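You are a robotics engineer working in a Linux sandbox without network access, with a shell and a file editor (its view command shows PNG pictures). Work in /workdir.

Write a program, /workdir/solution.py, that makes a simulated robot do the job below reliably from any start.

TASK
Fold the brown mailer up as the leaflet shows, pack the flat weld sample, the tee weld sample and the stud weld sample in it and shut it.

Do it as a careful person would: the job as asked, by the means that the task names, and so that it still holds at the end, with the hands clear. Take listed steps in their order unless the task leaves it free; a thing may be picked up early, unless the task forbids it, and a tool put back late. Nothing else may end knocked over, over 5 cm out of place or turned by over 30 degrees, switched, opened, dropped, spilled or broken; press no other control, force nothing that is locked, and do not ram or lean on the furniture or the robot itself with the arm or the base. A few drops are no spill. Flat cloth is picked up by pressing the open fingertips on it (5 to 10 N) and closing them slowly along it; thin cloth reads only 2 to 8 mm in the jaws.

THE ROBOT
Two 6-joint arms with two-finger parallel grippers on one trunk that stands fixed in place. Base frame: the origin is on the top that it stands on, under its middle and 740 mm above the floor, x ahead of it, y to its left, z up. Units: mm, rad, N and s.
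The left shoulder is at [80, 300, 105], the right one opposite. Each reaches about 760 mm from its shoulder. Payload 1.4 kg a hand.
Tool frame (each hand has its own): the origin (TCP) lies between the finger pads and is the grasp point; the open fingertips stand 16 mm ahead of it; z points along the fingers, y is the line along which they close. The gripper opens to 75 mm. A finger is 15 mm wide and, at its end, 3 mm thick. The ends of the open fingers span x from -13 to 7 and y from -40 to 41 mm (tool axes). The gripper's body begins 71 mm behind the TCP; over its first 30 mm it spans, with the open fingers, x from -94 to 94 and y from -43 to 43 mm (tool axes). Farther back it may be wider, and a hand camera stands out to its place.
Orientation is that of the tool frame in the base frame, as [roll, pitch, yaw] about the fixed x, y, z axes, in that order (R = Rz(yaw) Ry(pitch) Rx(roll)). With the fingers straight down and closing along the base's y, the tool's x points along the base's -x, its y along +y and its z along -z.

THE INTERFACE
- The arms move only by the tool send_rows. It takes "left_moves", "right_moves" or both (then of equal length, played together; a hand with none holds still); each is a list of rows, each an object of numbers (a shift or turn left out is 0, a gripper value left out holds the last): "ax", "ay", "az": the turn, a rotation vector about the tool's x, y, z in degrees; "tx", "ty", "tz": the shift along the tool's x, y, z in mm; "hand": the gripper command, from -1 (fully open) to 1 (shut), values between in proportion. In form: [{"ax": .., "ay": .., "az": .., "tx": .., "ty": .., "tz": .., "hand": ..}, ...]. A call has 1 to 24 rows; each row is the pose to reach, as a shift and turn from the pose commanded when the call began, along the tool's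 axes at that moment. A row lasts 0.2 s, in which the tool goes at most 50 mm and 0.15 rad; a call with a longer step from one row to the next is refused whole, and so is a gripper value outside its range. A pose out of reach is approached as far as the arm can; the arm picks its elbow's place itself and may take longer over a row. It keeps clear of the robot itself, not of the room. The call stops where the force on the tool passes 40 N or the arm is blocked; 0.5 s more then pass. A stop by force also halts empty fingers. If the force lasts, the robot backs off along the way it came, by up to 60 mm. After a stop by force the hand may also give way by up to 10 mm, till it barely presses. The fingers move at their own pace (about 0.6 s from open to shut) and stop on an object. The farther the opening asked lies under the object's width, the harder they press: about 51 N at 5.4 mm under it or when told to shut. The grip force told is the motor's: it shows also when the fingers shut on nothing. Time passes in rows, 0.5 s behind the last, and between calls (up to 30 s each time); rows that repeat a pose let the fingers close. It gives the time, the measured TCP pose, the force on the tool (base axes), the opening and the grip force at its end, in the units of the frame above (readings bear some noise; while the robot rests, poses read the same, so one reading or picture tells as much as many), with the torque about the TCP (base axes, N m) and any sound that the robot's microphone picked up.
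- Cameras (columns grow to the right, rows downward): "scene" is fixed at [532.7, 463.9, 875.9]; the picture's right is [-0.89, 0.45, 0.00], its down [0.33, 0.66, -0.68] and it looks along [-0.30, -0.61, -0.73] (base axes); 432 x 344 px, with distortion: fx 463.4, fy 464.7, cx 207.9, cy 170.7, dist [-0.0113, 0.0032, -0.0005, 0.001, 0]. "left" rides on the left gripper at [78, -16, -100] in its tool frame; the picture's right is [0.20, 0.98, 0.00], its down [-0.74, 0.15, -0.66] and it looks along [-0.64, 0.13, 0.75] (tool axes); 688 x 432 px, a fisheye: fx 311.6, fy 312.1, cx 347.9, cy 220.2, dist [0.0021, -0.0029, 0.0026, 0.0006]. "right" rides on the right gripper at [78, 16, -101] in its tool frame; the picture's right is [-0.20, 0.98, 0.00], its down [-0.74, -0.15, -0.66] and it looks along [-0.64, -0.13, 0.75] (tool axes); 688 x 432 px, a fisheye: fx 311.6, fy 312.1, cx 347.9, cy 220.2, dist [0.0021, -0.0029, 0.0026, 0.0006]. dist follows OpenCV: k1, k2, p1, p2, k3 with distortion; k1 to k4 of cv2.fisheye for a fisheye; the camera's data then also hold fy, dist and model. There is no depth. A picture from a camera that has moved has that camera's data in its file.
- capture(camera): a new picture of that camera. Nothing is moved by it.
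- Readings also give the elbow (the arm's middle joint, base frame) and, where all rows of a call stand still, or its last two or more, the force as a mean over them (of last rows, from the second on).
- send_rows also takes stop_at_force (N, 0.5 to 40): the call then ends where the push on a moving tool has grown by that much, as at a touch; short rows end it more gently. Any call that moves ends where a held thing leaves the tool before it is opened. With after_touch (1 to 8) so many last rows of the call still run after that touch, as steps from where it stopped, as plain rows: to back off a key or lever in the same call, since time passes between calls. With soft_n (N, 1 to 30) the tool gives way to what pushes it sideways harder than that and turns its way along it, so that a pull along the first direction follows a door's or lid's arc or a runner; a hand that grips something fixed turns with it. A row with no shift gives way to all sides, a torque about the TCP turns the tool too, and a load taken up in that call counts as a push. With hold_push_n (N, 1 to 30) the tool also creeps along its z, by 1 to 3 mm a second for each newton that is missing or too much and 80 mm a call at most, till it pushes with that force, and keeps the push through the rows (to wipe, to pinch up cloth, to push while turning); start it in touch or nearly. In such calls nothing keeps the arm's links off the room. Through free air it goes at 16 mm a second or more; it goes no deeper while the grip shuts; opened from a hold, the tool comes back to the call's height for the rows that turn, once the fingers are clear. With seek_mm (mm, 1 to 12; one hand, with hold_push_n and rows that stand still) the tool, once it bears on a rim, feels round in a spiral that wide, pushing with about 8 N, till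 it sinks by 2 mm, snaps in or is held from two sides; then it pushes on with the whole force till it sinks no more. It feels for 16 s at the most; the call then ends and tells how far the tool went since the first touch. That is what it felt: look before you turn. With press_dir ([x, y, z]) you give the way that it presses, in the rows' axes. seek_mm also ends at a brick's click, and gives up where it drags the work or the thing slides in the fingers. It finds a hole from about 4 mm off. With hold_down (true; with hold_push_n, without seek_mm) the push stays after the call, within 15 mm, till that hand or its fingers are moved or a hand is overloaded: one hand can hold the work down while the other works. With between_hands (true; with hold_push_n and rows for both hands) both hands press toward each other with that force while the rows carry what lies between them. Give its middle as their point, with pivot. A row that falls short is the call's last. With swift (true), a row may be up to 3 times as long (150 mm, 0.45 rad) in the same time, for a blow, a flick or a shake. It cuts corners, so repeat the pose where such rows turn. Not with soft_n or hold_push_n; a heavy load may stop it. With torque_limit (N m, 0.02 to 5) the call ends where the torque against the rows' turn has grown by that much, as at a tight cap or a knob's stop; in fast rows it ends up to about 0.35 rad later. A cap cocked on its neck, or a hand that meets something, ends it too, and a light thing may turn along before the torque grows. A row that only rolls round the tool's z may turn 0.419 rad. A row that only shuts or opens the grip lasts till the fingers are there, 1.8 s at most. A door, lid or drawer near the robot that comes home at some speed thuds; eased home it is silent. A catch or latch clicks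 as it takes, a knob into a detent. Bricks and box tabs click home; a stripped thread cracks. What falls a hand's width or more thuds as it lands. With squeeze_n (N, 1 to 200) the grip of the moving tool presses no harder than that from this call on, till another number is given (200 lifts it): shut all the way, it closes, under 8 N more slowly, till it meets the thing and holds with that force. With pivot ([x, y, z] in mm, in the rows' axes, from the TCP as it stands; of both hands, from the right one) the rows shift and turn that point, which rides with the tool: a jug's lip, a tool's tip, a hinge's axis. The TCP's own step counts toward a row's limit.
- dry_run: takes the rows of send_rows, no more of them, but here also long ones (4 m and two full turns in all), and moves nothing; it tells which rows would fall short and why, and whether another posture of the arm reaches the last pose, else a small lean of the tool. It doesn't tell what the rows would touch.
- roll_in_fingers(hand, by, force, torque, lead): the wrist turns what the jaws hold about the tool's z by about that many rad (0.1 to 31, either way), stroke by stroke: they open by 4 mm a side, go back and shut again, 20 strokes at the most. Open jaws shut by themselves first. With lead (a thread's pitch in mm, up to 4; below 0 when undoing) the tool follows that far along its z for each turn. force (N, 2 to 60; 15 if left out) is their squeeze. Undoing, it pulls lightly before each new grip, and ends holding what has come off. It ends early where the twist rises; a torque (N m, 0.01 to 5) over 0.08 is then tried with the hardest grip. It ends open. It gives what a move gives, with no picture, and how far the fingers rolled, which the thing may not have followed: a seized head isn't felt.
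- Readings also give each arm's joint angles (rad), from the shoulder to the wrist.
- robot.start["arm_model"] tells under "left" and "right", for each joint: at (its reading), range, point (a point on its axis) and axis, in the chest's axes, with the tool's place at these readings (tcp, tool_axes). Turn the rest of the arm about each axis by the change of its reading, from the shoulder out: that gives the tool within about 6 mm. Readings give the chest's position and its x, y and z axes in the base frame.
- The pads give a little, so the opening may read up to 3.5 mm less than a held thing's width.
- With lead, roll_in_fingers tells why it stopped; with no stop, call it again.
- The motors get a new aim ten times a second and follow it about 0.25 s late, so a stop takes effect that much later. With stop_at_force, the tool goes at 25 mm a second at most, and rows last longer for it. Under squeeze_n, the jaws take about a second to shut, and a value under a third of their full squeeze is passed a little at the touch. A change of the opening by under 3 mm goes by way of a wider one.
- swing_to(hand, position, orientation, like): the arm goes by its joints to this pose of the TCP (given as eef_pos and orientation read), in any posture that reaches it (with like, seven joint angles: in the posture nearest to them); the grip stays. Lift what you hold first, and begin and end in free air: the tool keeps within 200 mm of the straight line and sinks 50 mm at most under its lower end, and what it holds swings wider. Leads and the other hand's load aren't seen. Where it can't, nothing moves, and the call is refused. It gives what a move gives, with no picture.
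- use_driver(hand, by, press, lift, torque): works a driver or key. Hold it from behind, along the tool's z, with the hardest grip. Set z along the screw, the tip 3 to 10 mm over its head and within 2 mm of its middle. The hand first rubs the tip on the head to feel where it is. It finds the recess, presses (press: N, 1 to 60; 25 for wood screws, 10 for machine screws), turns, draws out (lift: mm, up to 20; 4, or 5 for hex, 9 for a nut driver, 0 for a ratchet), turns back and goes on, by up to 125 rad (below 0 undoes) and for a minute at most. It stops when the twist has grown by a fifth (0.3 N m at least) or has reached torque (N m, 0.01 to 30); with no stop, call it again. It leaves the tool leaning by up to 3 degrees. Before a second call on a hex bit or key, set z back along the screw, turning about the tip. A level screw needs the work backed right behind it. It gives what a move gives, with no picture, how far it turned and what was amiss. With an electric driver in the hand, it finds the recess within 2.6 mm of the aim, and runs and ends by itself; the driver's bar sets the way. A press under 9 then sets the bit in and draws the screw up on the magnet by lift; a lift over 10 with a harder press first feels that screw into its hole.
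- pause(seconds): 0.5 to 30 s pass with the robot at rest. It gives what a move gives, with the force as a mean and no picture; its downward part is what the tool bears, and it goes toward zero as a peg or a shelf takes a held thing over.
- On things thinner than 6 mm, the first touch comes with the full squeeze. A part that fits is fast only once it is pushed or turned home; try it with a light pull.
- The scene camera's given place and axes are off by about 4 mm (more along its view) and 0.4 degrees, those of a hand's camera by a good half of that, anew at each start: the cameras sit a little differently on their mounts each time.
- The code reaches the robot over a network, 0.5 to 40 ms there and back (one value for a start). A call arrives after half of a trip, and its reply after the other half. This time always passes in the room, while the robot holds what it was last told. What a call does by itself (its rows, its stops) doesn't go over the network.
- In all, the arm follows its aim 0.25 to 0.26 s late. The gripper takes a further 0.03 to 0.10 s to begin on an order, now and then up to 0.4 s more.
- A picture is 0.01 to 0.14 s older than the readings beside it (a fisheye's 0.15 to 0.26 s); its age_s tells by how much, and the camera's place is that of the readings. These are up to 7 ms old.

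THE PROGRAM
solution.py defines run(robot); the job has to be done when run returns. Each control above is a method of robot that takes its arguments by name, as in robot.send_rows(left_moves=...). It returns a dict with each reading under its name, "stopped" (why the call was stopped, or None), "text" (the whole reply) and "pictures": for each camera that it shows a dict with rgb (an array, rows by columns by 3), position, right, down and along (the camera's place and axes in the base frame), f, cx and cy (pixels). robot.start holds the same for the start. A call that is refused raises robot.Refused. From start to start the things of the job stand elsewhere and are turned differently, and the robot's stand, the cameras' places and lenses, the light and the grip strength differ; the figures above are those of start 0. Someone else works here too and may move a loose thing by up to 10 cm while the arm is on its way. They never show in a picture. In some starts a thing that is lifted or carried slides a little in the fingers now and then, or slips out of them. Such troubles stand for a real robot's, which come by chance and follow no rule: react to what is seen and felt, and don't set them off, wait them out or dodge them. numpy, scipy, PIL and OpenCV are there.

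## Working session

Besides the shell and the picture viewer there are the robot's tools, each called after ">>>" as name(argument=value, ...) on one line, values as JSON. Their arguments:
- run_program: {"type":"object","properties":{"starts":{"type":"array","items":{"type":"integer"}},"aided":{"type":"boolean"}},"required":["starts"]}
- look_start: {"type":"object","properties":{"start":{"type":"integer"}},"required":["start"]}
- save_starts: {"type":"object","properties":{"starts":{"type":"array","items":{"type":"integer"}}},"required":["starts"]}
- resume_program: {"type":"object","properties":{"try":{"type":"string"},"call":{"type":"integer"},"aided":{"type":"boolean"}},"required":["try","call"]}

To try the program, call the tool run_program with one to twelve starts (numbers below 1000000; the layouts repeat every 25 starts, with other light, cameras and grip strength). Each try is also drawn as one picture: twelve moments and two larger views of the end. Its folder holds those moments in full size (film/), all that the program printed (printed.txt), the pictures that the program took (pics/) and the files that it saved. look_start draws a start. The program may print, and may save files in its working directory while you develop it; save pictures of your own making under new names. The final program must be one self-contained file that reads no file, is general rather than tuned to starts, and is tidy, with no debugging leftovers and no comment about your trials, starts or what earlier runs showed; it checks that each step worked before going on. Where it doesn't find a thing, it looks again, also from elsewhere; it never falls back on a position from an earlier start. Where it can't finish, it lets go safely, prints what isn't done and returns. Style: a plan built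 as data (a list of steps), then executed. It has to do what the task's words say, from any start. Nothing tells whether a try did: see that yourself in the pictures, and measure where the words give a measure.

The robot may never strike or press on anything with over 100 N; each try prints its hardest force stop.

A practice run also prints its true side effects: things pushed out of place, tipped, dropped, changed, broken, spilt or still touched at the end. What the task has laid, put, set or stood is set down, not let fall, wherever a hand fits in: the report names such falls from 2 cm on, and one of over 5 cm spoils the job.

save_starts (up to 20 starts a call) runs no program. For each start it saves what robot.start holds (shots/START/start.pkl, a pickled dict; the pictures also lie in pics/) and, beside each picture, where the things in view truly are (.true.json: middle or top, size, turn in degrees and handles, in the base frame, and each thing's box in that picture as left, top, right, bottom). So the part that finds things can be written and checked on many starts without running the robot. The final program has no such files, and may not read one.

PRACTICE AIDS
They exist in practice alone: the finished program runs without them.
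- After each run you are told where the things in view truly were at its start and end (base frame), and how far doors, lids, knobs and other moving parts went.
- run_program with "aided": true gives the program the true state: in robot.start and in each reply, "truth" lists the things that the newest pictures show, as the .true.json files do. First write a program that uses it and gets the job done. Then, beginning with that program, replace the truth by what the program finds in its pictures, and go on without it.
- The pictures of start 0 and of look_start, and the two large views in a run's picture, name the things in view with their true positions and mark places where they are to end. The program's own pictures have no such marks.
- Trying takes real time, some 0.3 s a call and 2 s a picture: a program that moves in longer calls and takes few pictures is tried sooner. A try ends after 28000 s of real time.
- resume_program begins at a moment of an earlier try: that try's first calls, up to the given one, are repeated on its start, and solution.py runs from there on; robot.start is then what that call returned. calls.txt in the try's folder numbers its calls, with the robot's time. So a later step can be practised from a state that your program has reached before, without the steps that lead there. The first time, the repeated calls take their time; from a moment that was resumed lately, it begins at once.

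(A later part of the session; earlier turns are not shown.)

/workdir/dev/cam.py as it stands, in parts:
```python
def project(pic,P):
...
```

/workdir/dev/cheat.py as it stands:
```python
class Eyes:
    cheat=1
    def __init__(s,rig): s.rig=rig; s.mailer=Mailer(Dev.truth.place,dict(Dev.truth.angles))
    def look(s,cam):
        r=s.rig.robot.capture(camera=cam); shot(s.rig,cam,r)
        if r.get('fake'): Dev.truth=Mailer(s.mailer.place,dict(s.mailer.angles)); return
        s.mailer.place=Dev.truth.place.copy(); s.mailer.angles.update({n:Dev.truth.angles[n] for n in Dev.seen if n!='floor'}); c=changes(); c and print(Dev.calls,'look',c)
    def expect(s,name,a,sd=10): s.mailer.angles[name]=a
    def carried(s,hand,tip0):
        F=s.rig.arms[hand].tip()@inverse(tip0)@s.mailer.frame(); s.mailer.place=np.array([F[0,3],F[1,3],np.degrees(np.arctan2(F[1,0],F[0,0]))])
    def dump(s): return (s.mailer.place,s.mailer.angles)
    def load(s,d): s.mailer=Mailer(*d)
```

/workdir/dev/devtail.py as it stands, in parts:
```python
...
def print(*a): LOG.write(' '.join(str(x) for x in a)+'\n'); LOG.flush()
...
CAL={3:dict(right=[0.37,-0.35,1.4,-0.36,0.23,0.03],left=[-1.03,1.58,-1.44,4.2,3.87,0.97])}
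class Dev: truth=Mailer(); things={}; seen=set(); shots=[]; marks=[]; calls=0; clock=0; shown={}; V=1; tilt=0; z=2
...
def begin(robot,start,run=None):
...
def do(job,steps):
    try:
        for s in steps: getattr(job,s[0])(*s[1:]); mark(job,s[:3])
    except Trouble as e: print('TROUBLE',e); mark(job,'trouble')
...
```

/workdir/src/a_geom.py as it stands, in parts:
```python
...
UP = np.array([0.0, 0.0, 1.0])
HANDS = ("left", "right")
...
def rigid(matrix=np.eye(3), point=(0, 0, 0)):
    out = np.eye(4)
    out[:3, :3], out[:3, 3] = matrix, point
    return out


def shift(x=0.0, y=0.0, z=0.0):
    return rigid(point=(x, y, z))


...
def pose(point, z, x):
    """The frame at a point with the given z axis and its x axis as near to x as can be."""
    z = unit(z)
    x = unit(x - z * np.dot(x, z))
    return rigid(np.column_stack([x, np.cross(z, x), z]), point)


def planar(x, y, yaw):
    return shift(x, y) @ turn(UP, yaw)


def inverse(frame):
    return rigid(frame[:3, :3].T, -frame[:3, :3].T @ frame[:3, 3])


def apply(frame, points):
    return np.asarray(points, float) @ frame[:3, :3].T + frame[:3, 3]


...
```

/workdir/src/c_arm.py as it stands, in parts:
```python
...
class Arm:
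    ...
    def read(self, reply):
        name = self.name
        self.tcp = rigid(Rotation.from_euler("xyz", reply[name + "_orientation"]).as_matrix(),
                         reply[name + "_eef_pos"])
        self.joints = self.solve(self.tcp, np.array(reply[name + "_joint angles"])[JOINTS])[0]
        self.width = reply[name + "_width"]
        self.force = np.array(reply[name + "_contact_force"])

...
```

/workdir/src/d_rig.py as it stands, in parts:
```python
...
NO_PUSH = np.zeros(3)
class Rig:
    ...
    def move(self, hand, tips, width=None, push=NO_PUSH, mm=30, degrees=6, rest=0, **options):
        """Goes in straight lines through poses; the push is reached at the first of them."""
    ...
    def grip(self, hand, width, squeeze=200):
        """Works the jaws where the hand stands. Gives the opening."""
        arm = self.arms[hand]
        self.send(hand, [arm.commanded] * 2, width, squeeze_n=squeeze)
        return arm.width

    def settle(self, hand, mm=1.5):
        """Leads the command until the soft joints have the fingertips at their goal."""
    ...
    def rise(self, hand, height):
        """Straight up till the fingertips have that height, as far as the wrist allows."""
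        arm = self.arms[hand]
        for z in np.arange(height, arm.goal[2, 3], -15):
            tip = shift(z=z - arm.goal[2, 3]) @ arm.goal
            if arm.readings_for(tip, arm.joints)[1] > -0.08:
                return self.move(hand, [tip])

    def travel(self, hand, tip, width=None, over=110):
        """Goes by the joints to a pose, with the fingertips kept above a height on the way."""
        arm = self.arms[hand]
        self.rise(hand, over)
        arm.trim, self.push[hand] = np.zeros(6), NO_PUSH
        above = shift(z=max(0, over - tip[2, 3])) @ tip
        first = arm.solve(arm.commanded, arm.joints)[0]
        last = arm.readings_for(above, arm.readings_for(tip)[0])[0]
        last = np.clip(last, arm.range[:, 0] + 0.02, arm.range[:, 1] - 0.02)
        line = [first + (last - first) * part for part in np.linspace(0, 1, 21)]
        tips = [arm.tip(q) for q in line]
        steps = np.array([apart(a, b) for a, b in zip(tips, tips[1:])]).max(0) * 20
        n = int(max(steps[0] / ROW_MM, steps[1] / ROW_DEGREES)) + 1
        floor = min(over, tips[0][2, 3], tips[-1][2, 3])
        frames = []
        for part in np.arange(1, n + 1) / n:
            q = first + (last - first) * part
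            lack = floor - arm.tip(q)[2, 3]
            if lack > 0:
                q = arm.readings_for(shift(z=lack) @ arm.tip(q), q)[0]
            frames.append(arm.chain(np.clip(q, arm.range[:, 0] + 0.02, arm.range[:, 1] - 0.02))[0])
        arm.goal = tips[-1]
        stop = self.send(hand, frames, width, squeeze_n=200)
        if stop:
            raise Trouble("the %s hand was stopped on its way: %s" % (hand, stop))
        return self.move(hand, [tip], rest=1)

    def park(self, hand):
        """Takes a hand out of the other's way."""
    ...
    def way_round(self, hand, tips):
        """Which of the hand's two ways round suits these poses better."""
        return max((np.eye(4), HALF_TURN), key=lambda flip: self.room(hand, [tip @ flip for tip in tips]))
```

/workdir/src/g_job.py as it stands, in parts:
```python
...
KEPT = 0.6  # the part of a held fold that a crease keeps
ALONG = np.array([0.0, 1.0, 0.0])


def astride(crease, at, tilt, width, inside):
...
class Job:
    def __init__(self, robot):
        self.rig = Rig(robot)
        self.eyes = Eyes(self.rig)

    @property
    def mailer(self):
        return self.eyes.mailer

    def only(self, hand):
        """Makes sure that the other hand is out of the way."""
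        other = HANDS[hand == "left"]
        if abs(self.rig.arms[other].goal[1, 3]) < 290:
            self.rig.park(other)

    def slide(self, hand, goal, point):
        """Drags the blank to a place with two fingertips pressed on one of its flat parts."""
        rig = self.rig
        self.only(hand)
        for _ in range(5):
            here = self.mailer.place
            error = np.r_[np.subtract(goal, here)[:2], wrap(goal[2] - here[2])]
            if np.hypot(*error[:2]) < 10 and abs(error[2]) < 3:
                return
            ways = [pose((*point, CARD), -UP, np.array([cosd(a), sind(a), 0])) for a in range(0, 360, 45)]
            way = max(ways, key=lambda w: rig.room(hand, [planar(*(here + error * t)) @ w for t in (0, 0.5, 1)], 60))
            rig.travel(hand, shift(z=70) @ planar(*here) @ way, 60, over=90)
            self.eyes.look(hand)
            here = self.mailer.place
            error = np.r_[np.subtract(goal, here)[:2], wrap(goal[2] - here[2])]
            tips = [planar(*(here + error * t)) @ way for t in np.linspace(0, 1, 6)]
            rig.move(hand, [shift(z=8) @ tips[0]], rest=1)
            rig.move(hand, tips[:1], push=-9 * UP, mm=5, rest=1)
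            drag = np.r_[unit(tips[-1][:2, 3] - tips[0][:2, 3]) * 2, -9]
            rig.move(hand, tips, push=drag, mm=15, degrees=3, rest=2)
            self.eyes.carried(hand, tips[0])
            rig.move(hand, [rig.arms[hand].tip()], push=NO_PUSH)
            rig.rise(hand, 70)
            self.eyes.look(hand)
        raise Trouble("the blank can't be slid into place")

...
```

View /tmp/m.png

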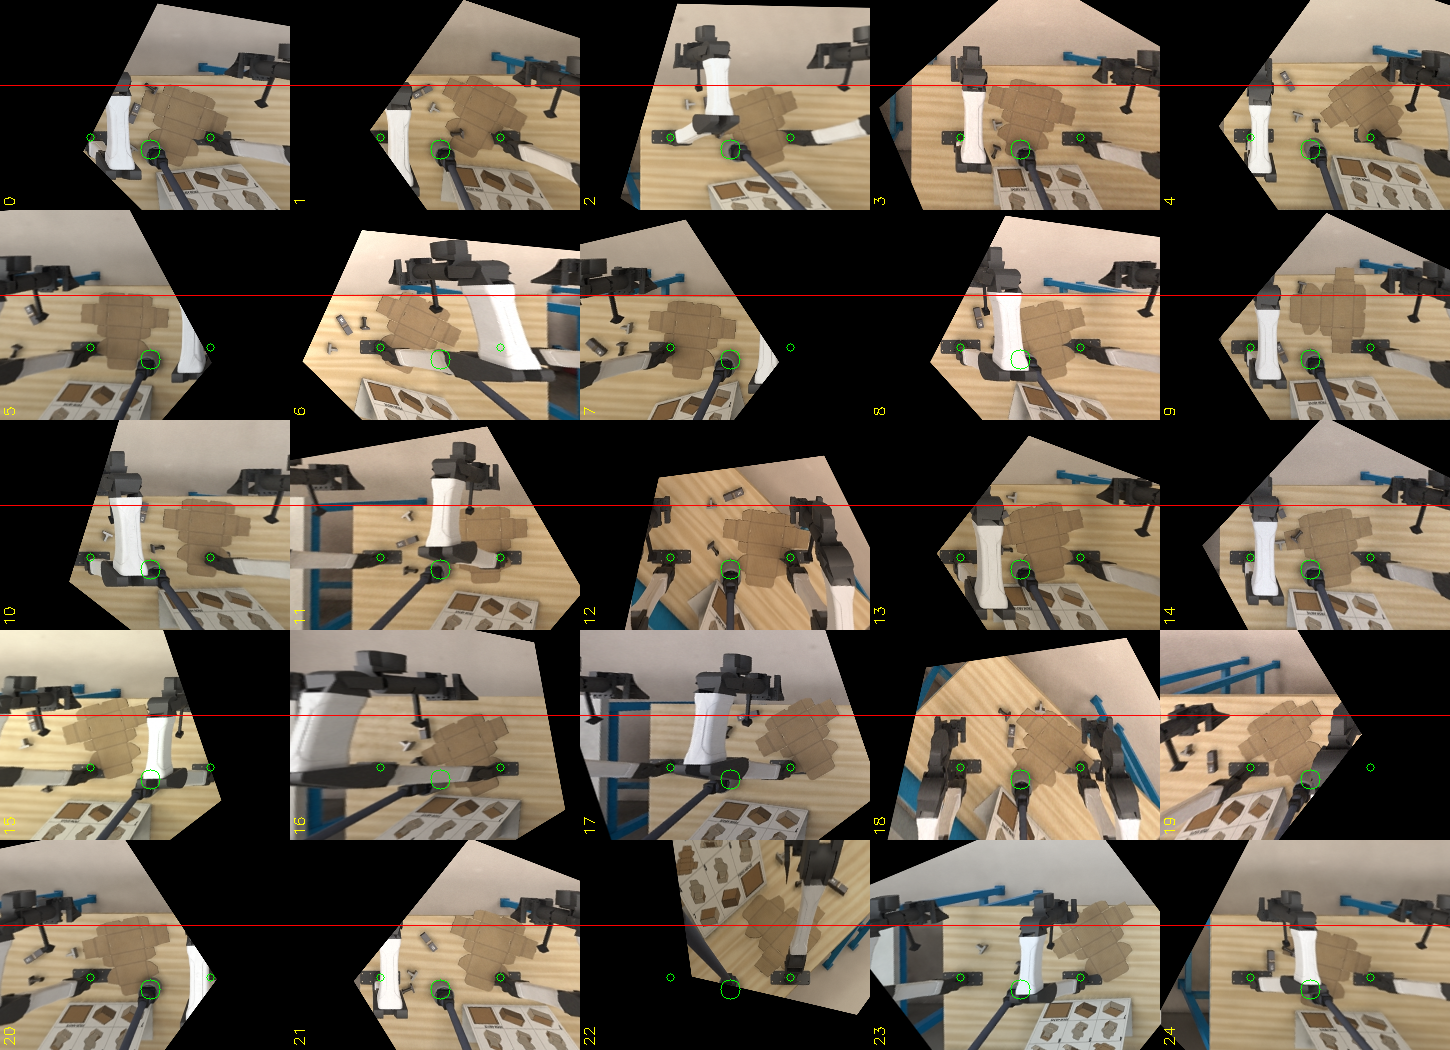

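```bash
cd /workdir; python3 - <<'E'
import json,glob,cv2,numpy as np,pickle
ims=[]
for s in range(25):
    for cam in ('left','right'):
        f=glob.glob(f'shots/{s}/pics/*{cam}.png')
        if not f: continue
        t=json.load(open(f[0].replace('.png','.true.json')))
        t=t if isinstance(t,list) else t['things']
        im=cv2.imread(f[0])
        for x in t:
            if x['name'].endswith('weld sample') and 'goal' not in x['name']:
                last=x
                b=[v for k,v in x.items() if isinstance(v,list) and len(v)==4]
                if not b: continue
                b=b[0]
                if b[0]>5 and b[1]>5 and b[2]<680 and b[3]<425: ims.append(((b[2]-b[0])*(b[3]-b[1]),x['name'],s,cam,b,im))
print(last)
out=[]
for n in('flat','tee','stud'):
    L=sorted([i for i in ims if i[1].startswith(n)],key=lambda i:-i[0])[:5]; row=[]
    for _,_,s,cam,b,im in L:
        cx,cy=(b[0]+b[2])/2,(b[1]+b[3])/2; r=max(b[2]-b[0],b[3]-b[1])*0.65
        M=np.array([[110/r,0,110-cx*110/r],[0,110/r,110-cy*110/r]]); row.append(cv2.warpAffine(im,M,(220,220),flags=cv2.INTER_CUBIC))
    row+=[np.zeros((220,220,3),np.uint8)]*(5-len(row)); out.append(np.hstack(row))
cv2.imwrite('/tmp/m.png',np.vstack(out))
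E
```

```text
{'name': 'stud weld sample', 'centre': [203.0, 127.0, 13.0], 'size': [58.0, 38.0, 21.0], 'yaw': 64.0, 'tilt': 2, 'foot_top_z': [1.0, 24.0]}
```

View /tmp/m.png

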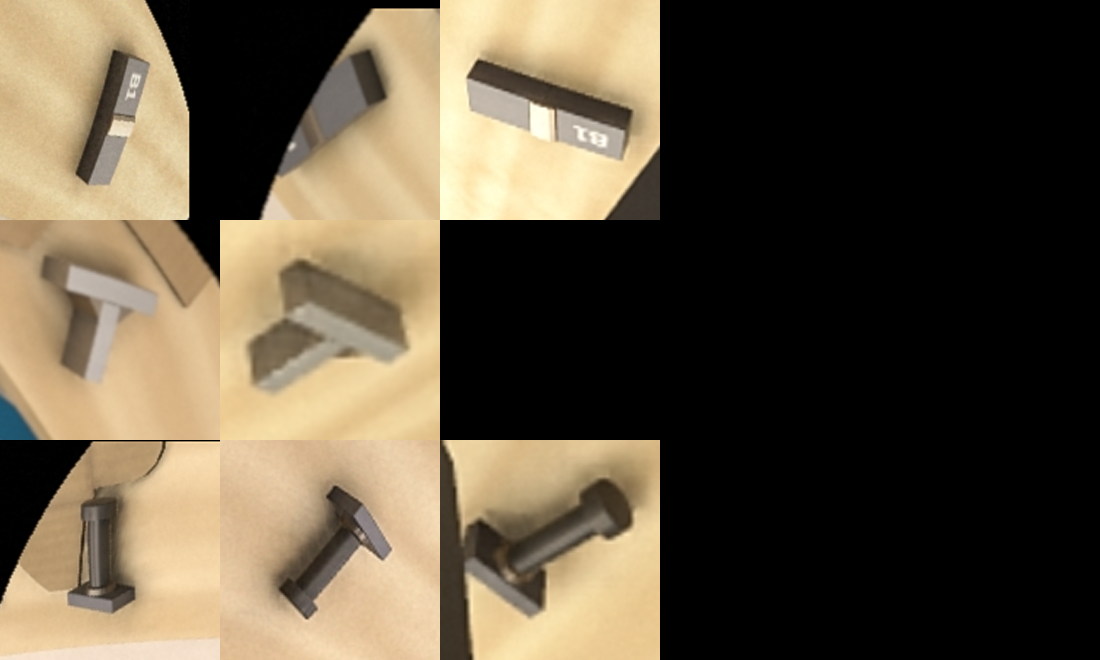

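```bash
cd /workdir; cat > src/h_pack.py <<'E'

    def carry(self, hand, name, goal):
        """Sets a sample down at a place."""
        rig, (across, weight) = self.rig, SAMPLES[name]
        self.only(hand)
        hold = pose((0, 0, 5), -UP, np.array([1.0, 0, 0]))
        hold = hold @ rig.way_round(hand, [self.eyes.samples[name] @ hold, goal @ hold])
        rig.travel(hand, shift(z=70) @ self.eyes.samples[name] @ hold, across + 30, over=100)
        self.eyes.look(hand)
        grasp = self.eyes.samples[name] @ hold
        rig.move(hand, [shift(z=28) @ grasp], rest=1)
        rig.move(hand, [grasp], mm=12, rest=1)
        rig.settle(hand, 2)
        width = rig.grip(hand, 0)
        rig.move(hand, [shift(z=20) @ grasp], push=weight * UP, mm=10)
        rig.travel(hand, shift(z=20) @ goal @ hold, over=80, push=weight * UP)
        self.eyes.look(hand)
        rig.move(hand, [goal @ hold], mm=6, rest=2)
        rig.grip(hand, across + 20)
        rig.rise(hand, 70)
        self.eyes.look(hand)
E
python3 - <<'E'
import re
p='/workdir/src/g_job.py'; s=open(p).read()
s=s.replace('ALONG = np.array([0.0, 1.0, 0.0])\n','ALONG = np.array([0.0, 1.0, 0.0])\nSAMPLES = {"flat": (30, 4), "tee": (10, 1), "stud": (13, 1)}\n')
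s=s.replace("rig.move(hand, tips[:1], push=-9 * UP, mm=5, rest=1)","rig.move(hand, tips[:1], push=-5 * UP, mm=5, rest=1)").replace("* 2, -9]","* 4, -5]")
open(p,'w').write(s)
p='/workdir/src/d_rig.py'; s=open(p).read()
s=s.replace("def travel(self, hand, tip, width=None, over=110):","def travel(self, hand, tip, width=None, over=110, push=NO_PUSH):")
s=s.replace("return self.move(hand, [tip], rest=1)\n\n    def park","return self.move(hand, [tip], push=push, rest=1)\n\n    def park")
open(p,'w').write(s)
p='/workdir/dev/cheat.py'; s=open(p).read()
s=s.replace("    def expect(","""    @property
    def samples(s):
        out={}
        for n in('flat','tee','stud'):
            t=Dev.things.get(n+' weld sample')
            if t: out[n]=shift(z=max(0,t['foot_top_z'][0]))@planar(*t['centre'][:2],t['yaw']+(90 if n=='tee' else 0))
        return out
    def expect(""")
open(p,'w').write(s)
E
dev/mk2 cheat <<'E'
def run(robot):
    job=begin(robot,3); Dev.V=2
    do(job,[('carry','left','flat',planar(265,385,0)),('carry','left','tee',planar(270,310,0)),('slide','right',(330,0,108),(0,70)),('raise_flap','left',['tuck'],-25,56,80)])
E
```

```text
(no output)
```

>>> run_program(starts=[3], aided=true)

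```text
start 3: the program ran to its end; ended at 98 s after 85 calls; force stops 1, the hardest at 40 N; side effects: none; picture: runs/024_start3/film.png
truly, at the start (base frame, mm): brown mailer middle [223.0, -50.0, 2.0], turned 75.0 degrees; flat weld sample middle [326.0, 233.0, 9.0], turned 83.0 degrees; brown mailer inside top [219.0, -49.0, 3.0], turned 75.0 degrees; tee weld sample middle [134.0, 122.0, 9.0], turned -169.0 degrees; stud weld sample middle [-3.0, 135.0, 11.0], turned 159.0 degrees; brown mailer left front ear middle [274.0, -174.0, 2.0], turned to -0.0 degrees (shut 90.0, open 0.0); brown mailer right inner wall middle [271.0, 130.0, 2.0], turned to -0.0 degrees (shut 90.0, open 0.0); brown mailer right wall top middle [262.0, 98.0, 2.0], turned to -0.0 degrees (shut 90.0, open 0.0); brown mailer left inner wall middle [176.0, -229.0, 2.0], turned to -0.0 degrees (shut 90.0, open 0.0); brown mailer left wall top middle [184.0, -198.0, 2.0], turned to -0.0 degrees (shut 90.0, open 0.0); brown mailer left outer wall middle [193.0, -165.0, 2.0], turned to -0.0 degrees (shut 90.0, open 0.0); brown mailer front wall middle [302.0, -71.0, 2.0], turned to 0.0 degrees (shut 90.0, open 0.0); brown mailer right front ear middle [328.0, 34.0, 2.0], turned to -0.0 degrees (shut 90.0, open 0.0); brown mailer right outer wall middle [253.0, 65.0, 2.0], turned to -0.0 degrees (shut 90.0, open 0.0); brown mailer right back ear middle [173.0, 75.0, 2.0], turned to 0.0 degrees (shut 90.0, open 0.0); brown mailer left back ear middle [118.0, -133.0, 2.0], turned to 0.0 degrees (shut 90.0, open 0.0)
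truly, at the end (base frame, mm): brown mailer middle [321.0, -31.0, 2.0], turned 86.0 degrees; flat weld sample middle [286.0, 368.0, 9.0], turned 0.0 degrees; brown mailer inside top [317.0, -31.0, 3.0], turned 86.0 degrees; tee weld sample middle [146.0, 222.0, 9.0], turned -152.0 degrees; stud weld sample middle [-3.0, 135.0, 11.0], turned 159.0 degrees; brown mailer back wall middle [239.0, -26.0, 2.0], turned to 0.0 degrees (shut 90.0, open 0.0); brown mailer lid middle [159.0, -21.0, 2.0], turned to 0.0 degrees (shut 90.0, open 0.0); brown mailer left back ear middle [234.0, -134.0, 2.0], turned to 0.1 degrees (shut 90.0, open 0.0); brown mailer right back ear middle [248.0, 81.0, 2.0], turned to 0.1 degrees (shut 90.0, open 0.0); brown mailer left outer wall middle [314.0, -150.0, 2.0], turned to 0.0 degrees (shut 90.0, open 0.0); brown mailer left lid wing middle [153.0, -120.0, 2.0], turned to 0.1 degrees (shut 90.0, open 0.0); brown mailer right outer wall middle [329.0, 87.0, 2.0], turned to 0.0 degrees (shut 90.0, open 0.0); brown mailer right lid wing middle [165.0, 78.0, 2.0], turned to 0.2 degrees (shut 90.0, open 0.0); brown mailer front wall middle [403.0, -37.0, 2.0], turned to 0.0 degrees (shut 90.0, open 0.0); brown mailer right inner wall middle [333.0, 154.0, 2.0], turned to 0.0 degrees (shut 90.0, open 0.0); brown mailer left wall top middle [311.0, -184.0, 2.0], turned to 0.0 degrees (shut 90.0, open 0.0)
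truly, parts that move: brown mailer left front ear turns from 90 (shut) to 0 (open) degrees: -0 at the start, -0 to -0 on the way, -0 at the end; brown mailer right inner wall turns from 90 (shut) to 0 (open) degrees: -0 at the start, -0 to -0 on the way, 0 at the end; brown mailer right wall top turns from 90 (shut) to 0 (open) degrees: -0 at the start, -0 to -0 on the way, 0 at the end; brown mailer left inner wall turns from 90 (shut) to 0 (open) degrees: -0 at the start, -0 to -0 on the way, -0 at the end; brown mailer left wall top turns from 90 (shut) to 0 (open) degrees: -0 at the start, -0 to -0 on the way, 0 at the end; brown mailer left outer wall turns from 90 (shut) to 0 (open) degrees: -0 at the start, -0 to -0 on the way, 0 at the end; brown mailer front wall turns from 90 (shut) to 0 (open) degrees: 0 at the start, 0 to 0 on the way, 0 at the end; brown mailer right front ear turns from 90 (shut) to 0 (open) degrees: -0 at the start, -0 to -0 on the way, 0 at the end
```

```bash
cd /workdir; dev/log 150
```

```text
1 l 394,-65,100 e 0,0,-1 F -1,2,-3 w75.0 M223,-50,75 
2 l 300,-26,100 e 3,2,-1 F 2,-6,2 w60.0 
3 l 300,-26,75 e 2,0,1 F 1,0,2 w60.0 
5 l 300,-26,33 e 0,2,2 F 1,0,2 w60.0 
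6 l 300,-26,5 e 2,2,2 F -1,0,3 w60.0 
7 l 300,-26,5 e 0,0,-1 F 1,-1,1 w60.0 
8 l 300,-26,5 e 0,3,-1 F 1,-2,5 w29.9 
9 l 300,-26,25 e 1,-2,-2 F -1,0,-7 w29.9 
10 l 300,-26,80 e 5,-5,-5 F -2,0,-6 w29.9 
11 l 431,72,80 e 0,-2,-2 F 1,-2,-4 w29.9 
12 l 431,72,25 e -1,2,1 F 0,0,-1 w29.9 
14 l 431,72,5 e 0,1,0 F 0,-2,4 w29.9 
15 l 431,72,5 e 1,1,0 F 0,-1,2 w49.8 
16 l 431,72,70 e 3,-3,-4 F -1,-1,-3 w49.9 
== 17 ('carry', 'left', 'flat') t=20
18 l 431,72,100 e 2,-2,-3 F -1,-1,-2 w49.9 
19 l 143,131,100 e -1,0,-1 F -3,-2,2 w39.9 
20 l 143,130,75 e 1,3,2 F 1,1,2 w39.9 
22 l 143,130,33 e 2,3,1 F 0,1,3 w39.9 
23 l 143,130,5 e 3,4,2 F 1,0,7 w39.8 
24 l 143,130,5 e 3,3,2 F 4,3,6 w39.7 
25 l 143,130,5 e 3,3,2 F 2,2,9 w39.7 
26 l 143,130,5 e 3,2,1 F 0,2,15 w39.7 
27 l 143,130,5 e 1,2,2 F -2,-1,4 w0.0 STOP stopped in row 1 (left hand): the force on the tool passed its limit at 40 N (the readings
28 l 143,130,25 e -1,0,-2 F -1,0,-3 w0.0 
29 l 143,130,80 e 0,1,-3 F -2,-2,-2 w0.0 
30 l 360,48,80 e -1,0,-2 F -1,5,-2 w0.0 
31 l 360,48,25 e 0,1,-1 F 1,0,2 w0.0 
33 l 360,48,5 e 1,-1,1 F -1,0,2 w0.0 
34 l 360,48,5 e 2,-1,1 F 1,-2,1 w30.0 
35 l 360,48,70 e 2,-5,-1 F 1,0,-2 w30.0 
== 36 ('carry', 'left', 'tee') t=41
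37 r 0,70,90 e -1,0,-2 F 7,0,3 w60.0 
38 r 0,70,73 e -1,1,0 F 1,-1,2 w60.0 
40 r 0,70,11 e 0,2,2 F 0,-1,3 w60.0 
41 r 0,70,3 e 0,1,0 F 1,0,9 w59.9 
42 r 14,52,3 e 5,-4,0 F -5,7,5 w60.2 M313,-43,82 
43 r 20,48,3 e 0,0,0 F -5,3,0 w60.1 
44 r 20,48,70 e 4,-2,-3 F 1,0,-3 w60.0 
46 r 20,48,90 e 3,-1,-3 F -1,0,-4 w60.0 
47 r 0,70,90 e 2,0,-1 F 2,0,-2 w60.0 
48 r 0,70,73 e -1,1,0 F 2,-1,1 w60.0 
50 r 0,70,11 e -1,-1,3 F 1,0,2 w60.0 
51 r 0,70,3 e 1,-1,0 F 3,-1,4 w60.0 
52 r 6,71,3 e 9,0,0 F -6,7,6 w60.3 M333,-35,84 
53 r 16,70,3 e 0,0,1 F -2,2,0 w60.0 
54 r 16,70,70 e 4,-2,-1 F 1,-1,-2 w60.0 
56 r 16,70,90 e 3,0,-2 F 1,-1,-2 w60.0 
57 r 0,70,90 e 3,-1,0 F -6,4,-3 w60.0 
58 r 0,70,73 e 1,2,2 F -1,0,4 w60.0 
60 r 0,70,11 e 2,4,2 F 0,1,2 w60.0 
61 r 0,70,3 e 3,2,0 F 1,0,6 w59.9 
62 r 3,72,3 e 10,3,0 F 1,-1,9 w60.2 M335,-32,84 
63 r 13,76,3 e -1,-1,1 F -4,2,0 w60.0 
64 r 13,76,70 e 4,-2,-1 F 0,-1,-2 w60.0 
66 r 13,76,90 e 2,-2,-2 F 1,-2,-2 w60.0 
67 r 0,70,90 e 1,1,-1 F 6,-4,1 w60.0 
68 r 0,70,73 e -1,3,1 F 2,-2,2 w60.0 
70 r 0,70,11 e 0,3,1 F 0,0,2 w60.0 
71 r 0,70,3 e 0,-1,-1 F 3,-1,7 w59.9 
72 r -3,74,3 e 8,8,1 F -6,4,1 w60.0 M337,-26,84 
73 r 5,82,4 e -1,0,0 F -1,0,0 w60.0 
74 r 5,82,70 e 4,-1,-4 F 0,-1,-3 w60.0 
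76 r 5,82,90 e 3,-3,-4 F 0,-1,-3 w60.0 
77 r 0,70,90 e 3,-1,-2 F 6,-4,2 w60.0 
78 r 0,70,73 e 1,1,1 F 2,-2,2 w60.0 
80 r 0,70,11 e 2,2,4 F 0,-1,2 w60.0 
81 r 0,70,3 e 2,-2,-1 F 0,1,2 w60.0 
82 r 5,58,3 e -15,13,2 F -6,3,-1 w60.0 M321,-31,86 
83 r -10,71,5 e 1,-1,0 F 0,0,0 w60.0 
84 r -10,71,70 e 2,-3,-4 F 0,-1,-2 w60.0 
TROUBLE the blank can't be slid into place
== 85 trouble t=98
/workdir/runs/024_start3
```

```bash
cd /workdir/runs/024_start3/pics; ls | head -40 | tr '\n' ' '; /workdir/dev/mont 2 1 $(ls *left.png | sort -n | sed -n '2p;3p;5p;7p')
```

```text
000_left.json 000_left.png 000_right.json 000_right.png 000_scene.json 000_scene.png 004_left.json 004_left.png 016_left.json 016_left.png 020_left.json 020_left.png 025_left.json 025_left.png 038_left.json 038_left.png 043_left.json 043_left.png 046_right.json 046_right.png 054_right.json 054_right.png 059_right.json 059_right.png 066_right.json 066_right.png 071_right.json 071_right.png 078_right.json 078_right.png 083_right.json 083_right.png 090_right.json 090_right.png 095_right.json 095_right.png 102_right.json 102_right.png 
```

View /tmp/m.png

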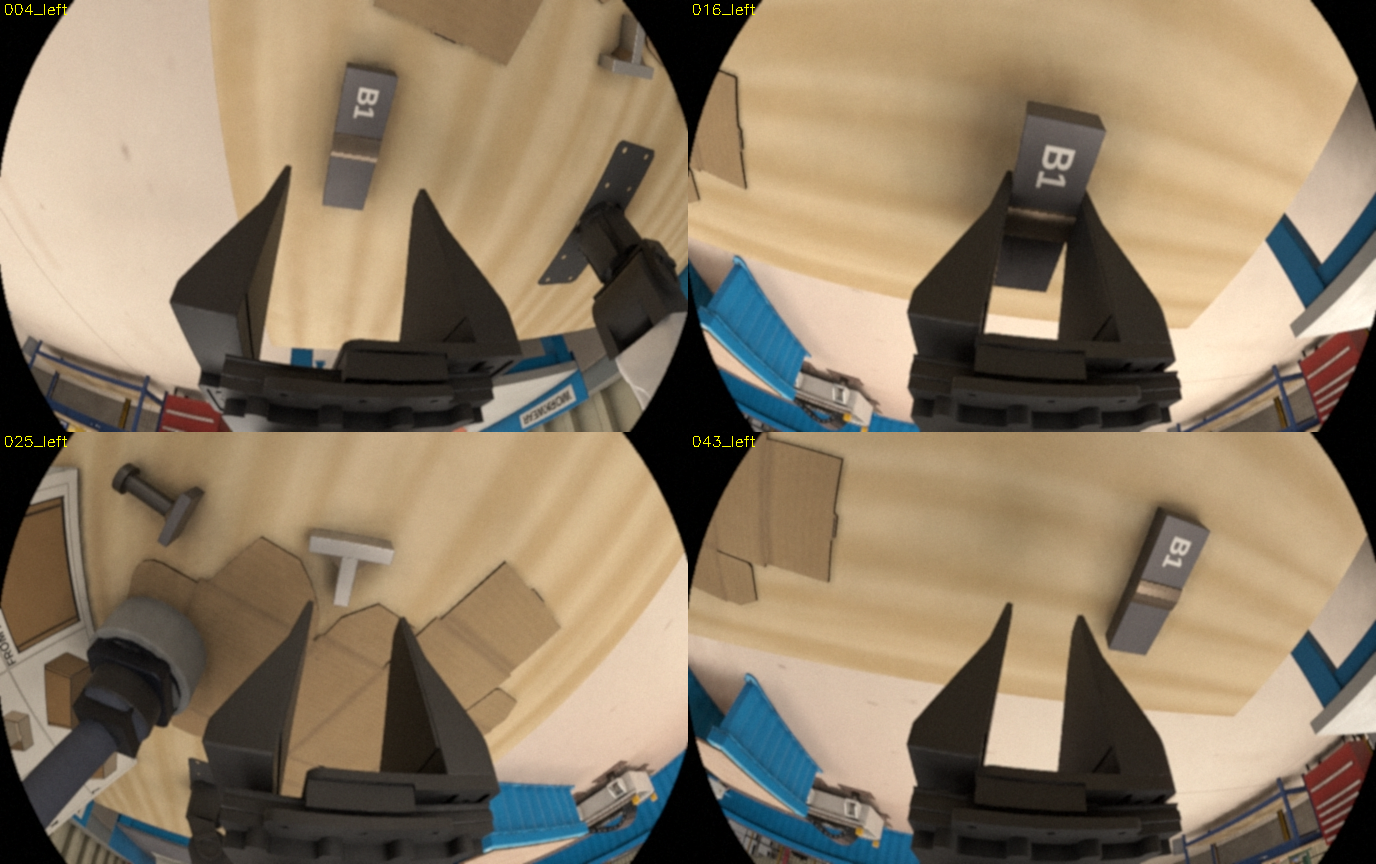

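```bash
cd /workdir; python3 - <<'E'
import pickle,numpy as np
S=pickle.load(open('runs/024_start3/shots.pkl','rb'))
for s in S[:8]:
    print(s['call'],s['cam'],[(n[:4],t['centre'],t['yaw']) for n,t in s['things'].items() if 'weld' in n and 'goal' not in n], np.round(s['q']['left'],2), np.round(s['pic']['position']))
print(S[0]['pic'])
E
```

```text
4 left [('flat', [326.0, 233.0, 9.0], 83.0), ('tee ', [134.0, 122.0, 9.0], -169.0), ('stud', [-3.0, 135.0, 11.0], 159.0)] [ 0.09 -0.01  1.97  1.12  1.51  1.5 ] [329. 146. 200.]
13 left [('flat', [285.0, 368.0, 29.0], 0.0), ('tee ', [134.0, 122.0, 9.0], -169.0), ('stud', [-3.0, 135.0, 11.0], 159.0)] [-0.31 -0.    2.17  0.91  1.51 -0.34] [191. 362. 132.]
17 left [('flat', [286.0, 368.0, 9.0], 0.0), ('tee ', [134.0, 122.0, 9.0], -169.0), ('stud', [-3.0, 135.0, 11.0], 159.0)] [-0.31 -0.04  2.04  1.06  1.51 -0.34] [194. 365. 170.]
21 left [('flat', [286.0, 368.0, 9.0], 0.0), ('tee ', [134.0, 122.0, 9.0], -169.0), ('stud', [-3.0, 135.0, 11.0], 159.0)] [ 1.24 -0.16  2.11  1.12  1.5  -0.18] [ 98. 193. 182.]
32 left [('flat', [286.0, 368.0, 9.0], 0.0), ('tee ', [146.0, 222.0, 9.0], -152.0), ('stud', [-3.0, 135.0, 11.0], 159.0)] [-0.02 -0.04  2.21  0.9   1.51 -0.06] [193. 288. 131.]
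36 left [('flat', [286.0, 368.0, 9.0], 0.0), ('tee ', [146.0, 222.0, 9.0], -152.0), ('stud', [-3.0, 135.0, 11.0], 159.0)] [-0.02 -0.08  2.07  1.06  1.51 -0.06] [197. 288. 174.]
39 right [('flat', [286.0, 368.0, 9.0], 0.0), ('tee ', [146.0, 222.0, 9.0], -152.0), ('stud', [-3.0, 135.0, 11.0], 159.0)] [-0.02 -0.08  2.07  1.08  1.51 -0.06] [ 120. -101.  193.]
45 right [('flat', [286.0, 368.0, 9.0], 0.0), ('tee ', [146.0, 222.0, 9.0], -152.0), ('stud', [-3.0, 135.0, 11.0], 159.0)] [-0.02 -0.08  2.07  1.08  1.51 -0.06] [279. -96. 183.]
{'position': array([329.1, 146. , 199.5]), 'right': array([-0.9976, -0.0413, -0.0563]), 'down': array([-0.0668,  0.7969,  0.6004]), 'along': array([ 0.02  ,  0.6028, -0.7977]), 'f': 311.6, 'cx': 347.9, 'cy': 220.2, 'fy': 312.1, 'dist': array([ 0.0021, -0.0029,  0.0026,  0.0006]), 'model': 'fisheye', 'age_s': 0.214}
```

```bash
cd /workdir
python3 - <<'E'
import pickle,numpy as np,cv2
np.set_printoptions(suppress=True,precision=2,linewidth=200)
exec(open('src/a_geom.py').read()); import json; exec(open('dev/cam.py').read())
ims=[]
for s in range(0,25,2):
    st=pickle.load(open(f'shots/{s}/start.pkl','rb'))
    for h in HANDS:
        p=st['pictures'][h]; T=rigid(Rotation.from_euler('xyz',st[h+'_orientation']).as_matrix(),st[h+'_eef_pos'])
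        if s<5: print(s,h,apply(inverse(T),p['position']),T[:3,:3].T@p['along'],p['f'],p['cx'],p['cy'],p['rgb'].shape,st[h+'_width'])
        for sg in(-1,1):
            u=project(p,apply(T,(7,sg*39,16))); M=np.array([[3,0,60-3*u[0]],[0,3,45-3*u[1]]]); c=cv2.warpAffine(p['rgb'][...,::-1],M,(120,120),flags=cv2.INTER_CUBIC); cv2.circle(c,(60,45),2,(0,0,255),-1); ims.append(c)
print([k for k in st if not k.startswith(('left','right'))], st['pictures']['scene'].keys())
cv2.imwrite('/tmp/m.png',np.hstack([np.vstack(ims[i:i+4]) for i in range(0,len(ims),4)]))
E
```

```text
0 left [  78.91  -16.24 -100.14] [-0.64  0.13  0.75] 311.6 347.9 220.2 (432, 688, 3) 75.0
0 right [  78.34   15.7  -100.71] [-0.64 -0.13  0.76] 311.6 347.9 220.2 (432, 688, 3) 75.0
2 left [  77.7   -15.54 -100.27] [-0.64  0.13  0.75] 311.6 347.9 220.2 (432, 688, 3) 74.9
2 right [  78.13   16.69 -100.97] [-0.64 -0.13  0.75] 311.6 347.9 220.2 (432, 688, 3) 74.9
4 left [  78.02  -16.77 -100.51] [-0.64  0.13  0.75] 311.6 347.9 220.2 (432, 688, 3) 75.0
4 right [  77.7    16.25 -100.63] [-0.64 -0.13  0.75] 311.6 347.9 220.2 (432, 688, 3) 75.0
['stopped', 'text', 'clock', 'chest position', 'chest axes', 'pictures', 'arm_model'] dict_keys(['position', 'right', 'down', 'along', 'f', 'cx', 'cy', 'fy', 'dist', 'model', 'age_s', 'rgb'])
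```

View /tmp/m.png

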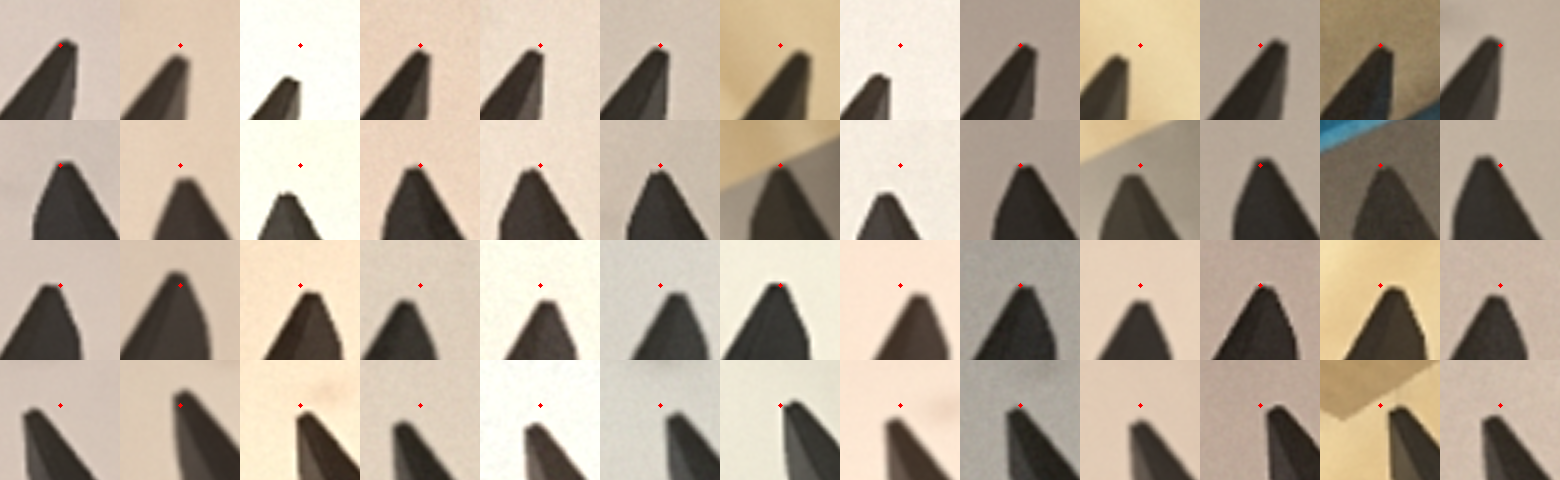

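```bash
cd /workdir; cat > src/e_view.py <<'E'

# ---------------------------------------------------------------- pictures

class View:
    """A picture and its lens. Points are given in the camera's axes: right, down, along."""

    def __init__(self, picture):
        self.rgb = picture["rgb"].astype(np.float32)
        self.focus = np.array([picture["f"], picture["fy"]])
        self.middle = np.array([picture["cx"], picture["cy"]])
        self.bend, self.fisheye = picture["dist"], picture["model"] == "fisheye"
        axes = np.array([picture["right"], picture["down"], picture["along"]]).T
        u, _, v = np.linalg.svd(axes)
        self.given = rigid(u @ v, picture["position"])
        self.grey = self.rgb.mean(2)
        self.level = np.log(self.grey + 6)
        self.slopes = {}
        dark = (self.grey < 0.42 * np.percentile(self.grey, 70)).astype(np.uint8)
        dark = cv2.morphologyEx(dark, cv2.MORPH_OPEN, np.ones((9, 9) if self.fisheye else (4, 4), np.uint8))
        self.usable = 1 - cv2.dilate(dark, np.ones((9, 9), np.uint8)).astype(np.float32)

    def pixels(self, points):
        x, y, z = np.moveaxis(points, -1, 0)
        k = self.bend
        if self.fisheye:
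            off = np.hypot(x, y) + 1e-9
            angle = np.arctan2(off, z)
            square = np.minimum(angle ** 2, 2)
            scale = angle * (1 + square * (k[0] + square * (k[1] + square * (k[2] + square * k[3])))) / off
            u, v = x * scale, y * scale
        else:
            x, y = x / np.maximum(z, 1), y / np.maximum(z, 1)
            square = np.minimum(x * x + y * y, 2)
            scale = 1 + square * (k[0] + square * (k[1] + square * k[4]))
            u = x * scale + 2 * k[2] * x * y + k[3] * (square + 2 * x * x)
            v = y * scale + k[2] * (square + 2 * y * y) + 2 * k[3] * x * y
        return np.stack([u, v], -1) * self.focus + self.middle

    @staticmethod
    def sample(image, pixels):
        """An image's values at pixels, zero outside it."""
        flat = pixels.reshape(-1, 2).astype(np.float32)
        grid = np.resize(flat, (len(flat) // 512 + 1, 512, 2))
        values = cv2.remap(image, grid, None, cv2.INTER_LINEAR).reshape(-1, *image.shape[2:])
        return values[:len(flat)].reshape(*pixels.shape[:-1], *image.shape[2:])

    def slope(self, pixels, normals, blur):
        """The step in log brightness at pixels, across lines with these normals."""
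        if blur not in self.slopes:
            smooth = cv2.GaussianBlur(self.level, (0, 0), blur)
            self.slopes[blur] = np.dstack(np.gradient(smooth)[::-1]) * 2.5 * np.hypot(blur, 1)
        return (self.sample(self.slopes[blur], pixels) * normals).sum(-1)

    def fingertip(self, near):
        """The pixel of the fingertip's end near a pixel, or None where it doesn't stand out."""
        left, top = np.round(near - 20).astype(int)
        patch = cv2.resize(cv2.GaussianBlur(self.grey, (0, 0), 0.7)[top:top + 41, left:left + 41], None, fx=4, fy=4)
        finger, behind = np.percentile(patch[110:], 8), np.median(patch[:80])
        _, labels, sizes, _ = cv2.connectedComponentsWithStats((patch < (finger + behind) / 2).astype(np.uint8))
        if behind < 1.5 * finger or len(sizes) < 2:
            return None
        rows, columns = np.nonzero(labels == 1 + sizes[1:, cv2.CC_STAT_AREA].argmax())
        end = rows < rows.min() + 12
        if rows.min() < 8 or np.ptp(columns[end]) > 56:
            return None
        return (np.array([columns[end].mean(), rows.min()]) - 1.5) / 4 + (left, top)
E
python3 - <<'E'
import pickle,numpy as np,cv2
np.set_printoptions(suppress=True,precision=2,linewidth=200)
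exec(open('src/a_geom.py').read()+open('src/e_view.py').read())
from scipy.optimize import least_squares
D=[]
for s in range(25):
    st=pickle.load(open(f'shots/{s}/start.pkl','rb'))
    for h in HANDS:
        v=View(st['pictures'][h]); T=rigid(Rotation.from_euler('xyz',st[h+'_orientation']).as_matrix(),st[h+'_eef_pos']); C=inverse(v.given)@T
        u=[v.fingertip(v.pixels(apply(C,(7,sg*39,16)))) for sg in(-1,1)]
        if any(x is None for x in u): print('none',s,h,u); continue
        r=least_squares(lambda d:(v.pixels(apply(C,np.array([(7,-39,16),(7,39,16)])+d))-u).ravel(),np.zeros(3)); D.append(np.r_[h=='right',r.x,r.fun,apply(inverse(C),(0,0,0))])
D=np.array(D)
for k in(0,1): print(D[D[:,0]==k].mean(0),'\n',D[D[:,0]==k].std(0))
E
```

```text
[   0.     -1.01   -0.21   -0.49    0.     -0.03   -0.01    0.03   78.18  -16.17 -100.28] 
 [0.   1.62 1.36 2.09 0.04 0.25 0.05 0.27 0.46 0.53 0.18]
[   1.     -0.45    0.25   -0.64    0.      0.02   -0.     -0.02   78.13   16.21 -100.77] 
 [0.   2.08 1.64 2.43 0.05 0.25 0.04 0.24 0.41 0.33 0.18]
```

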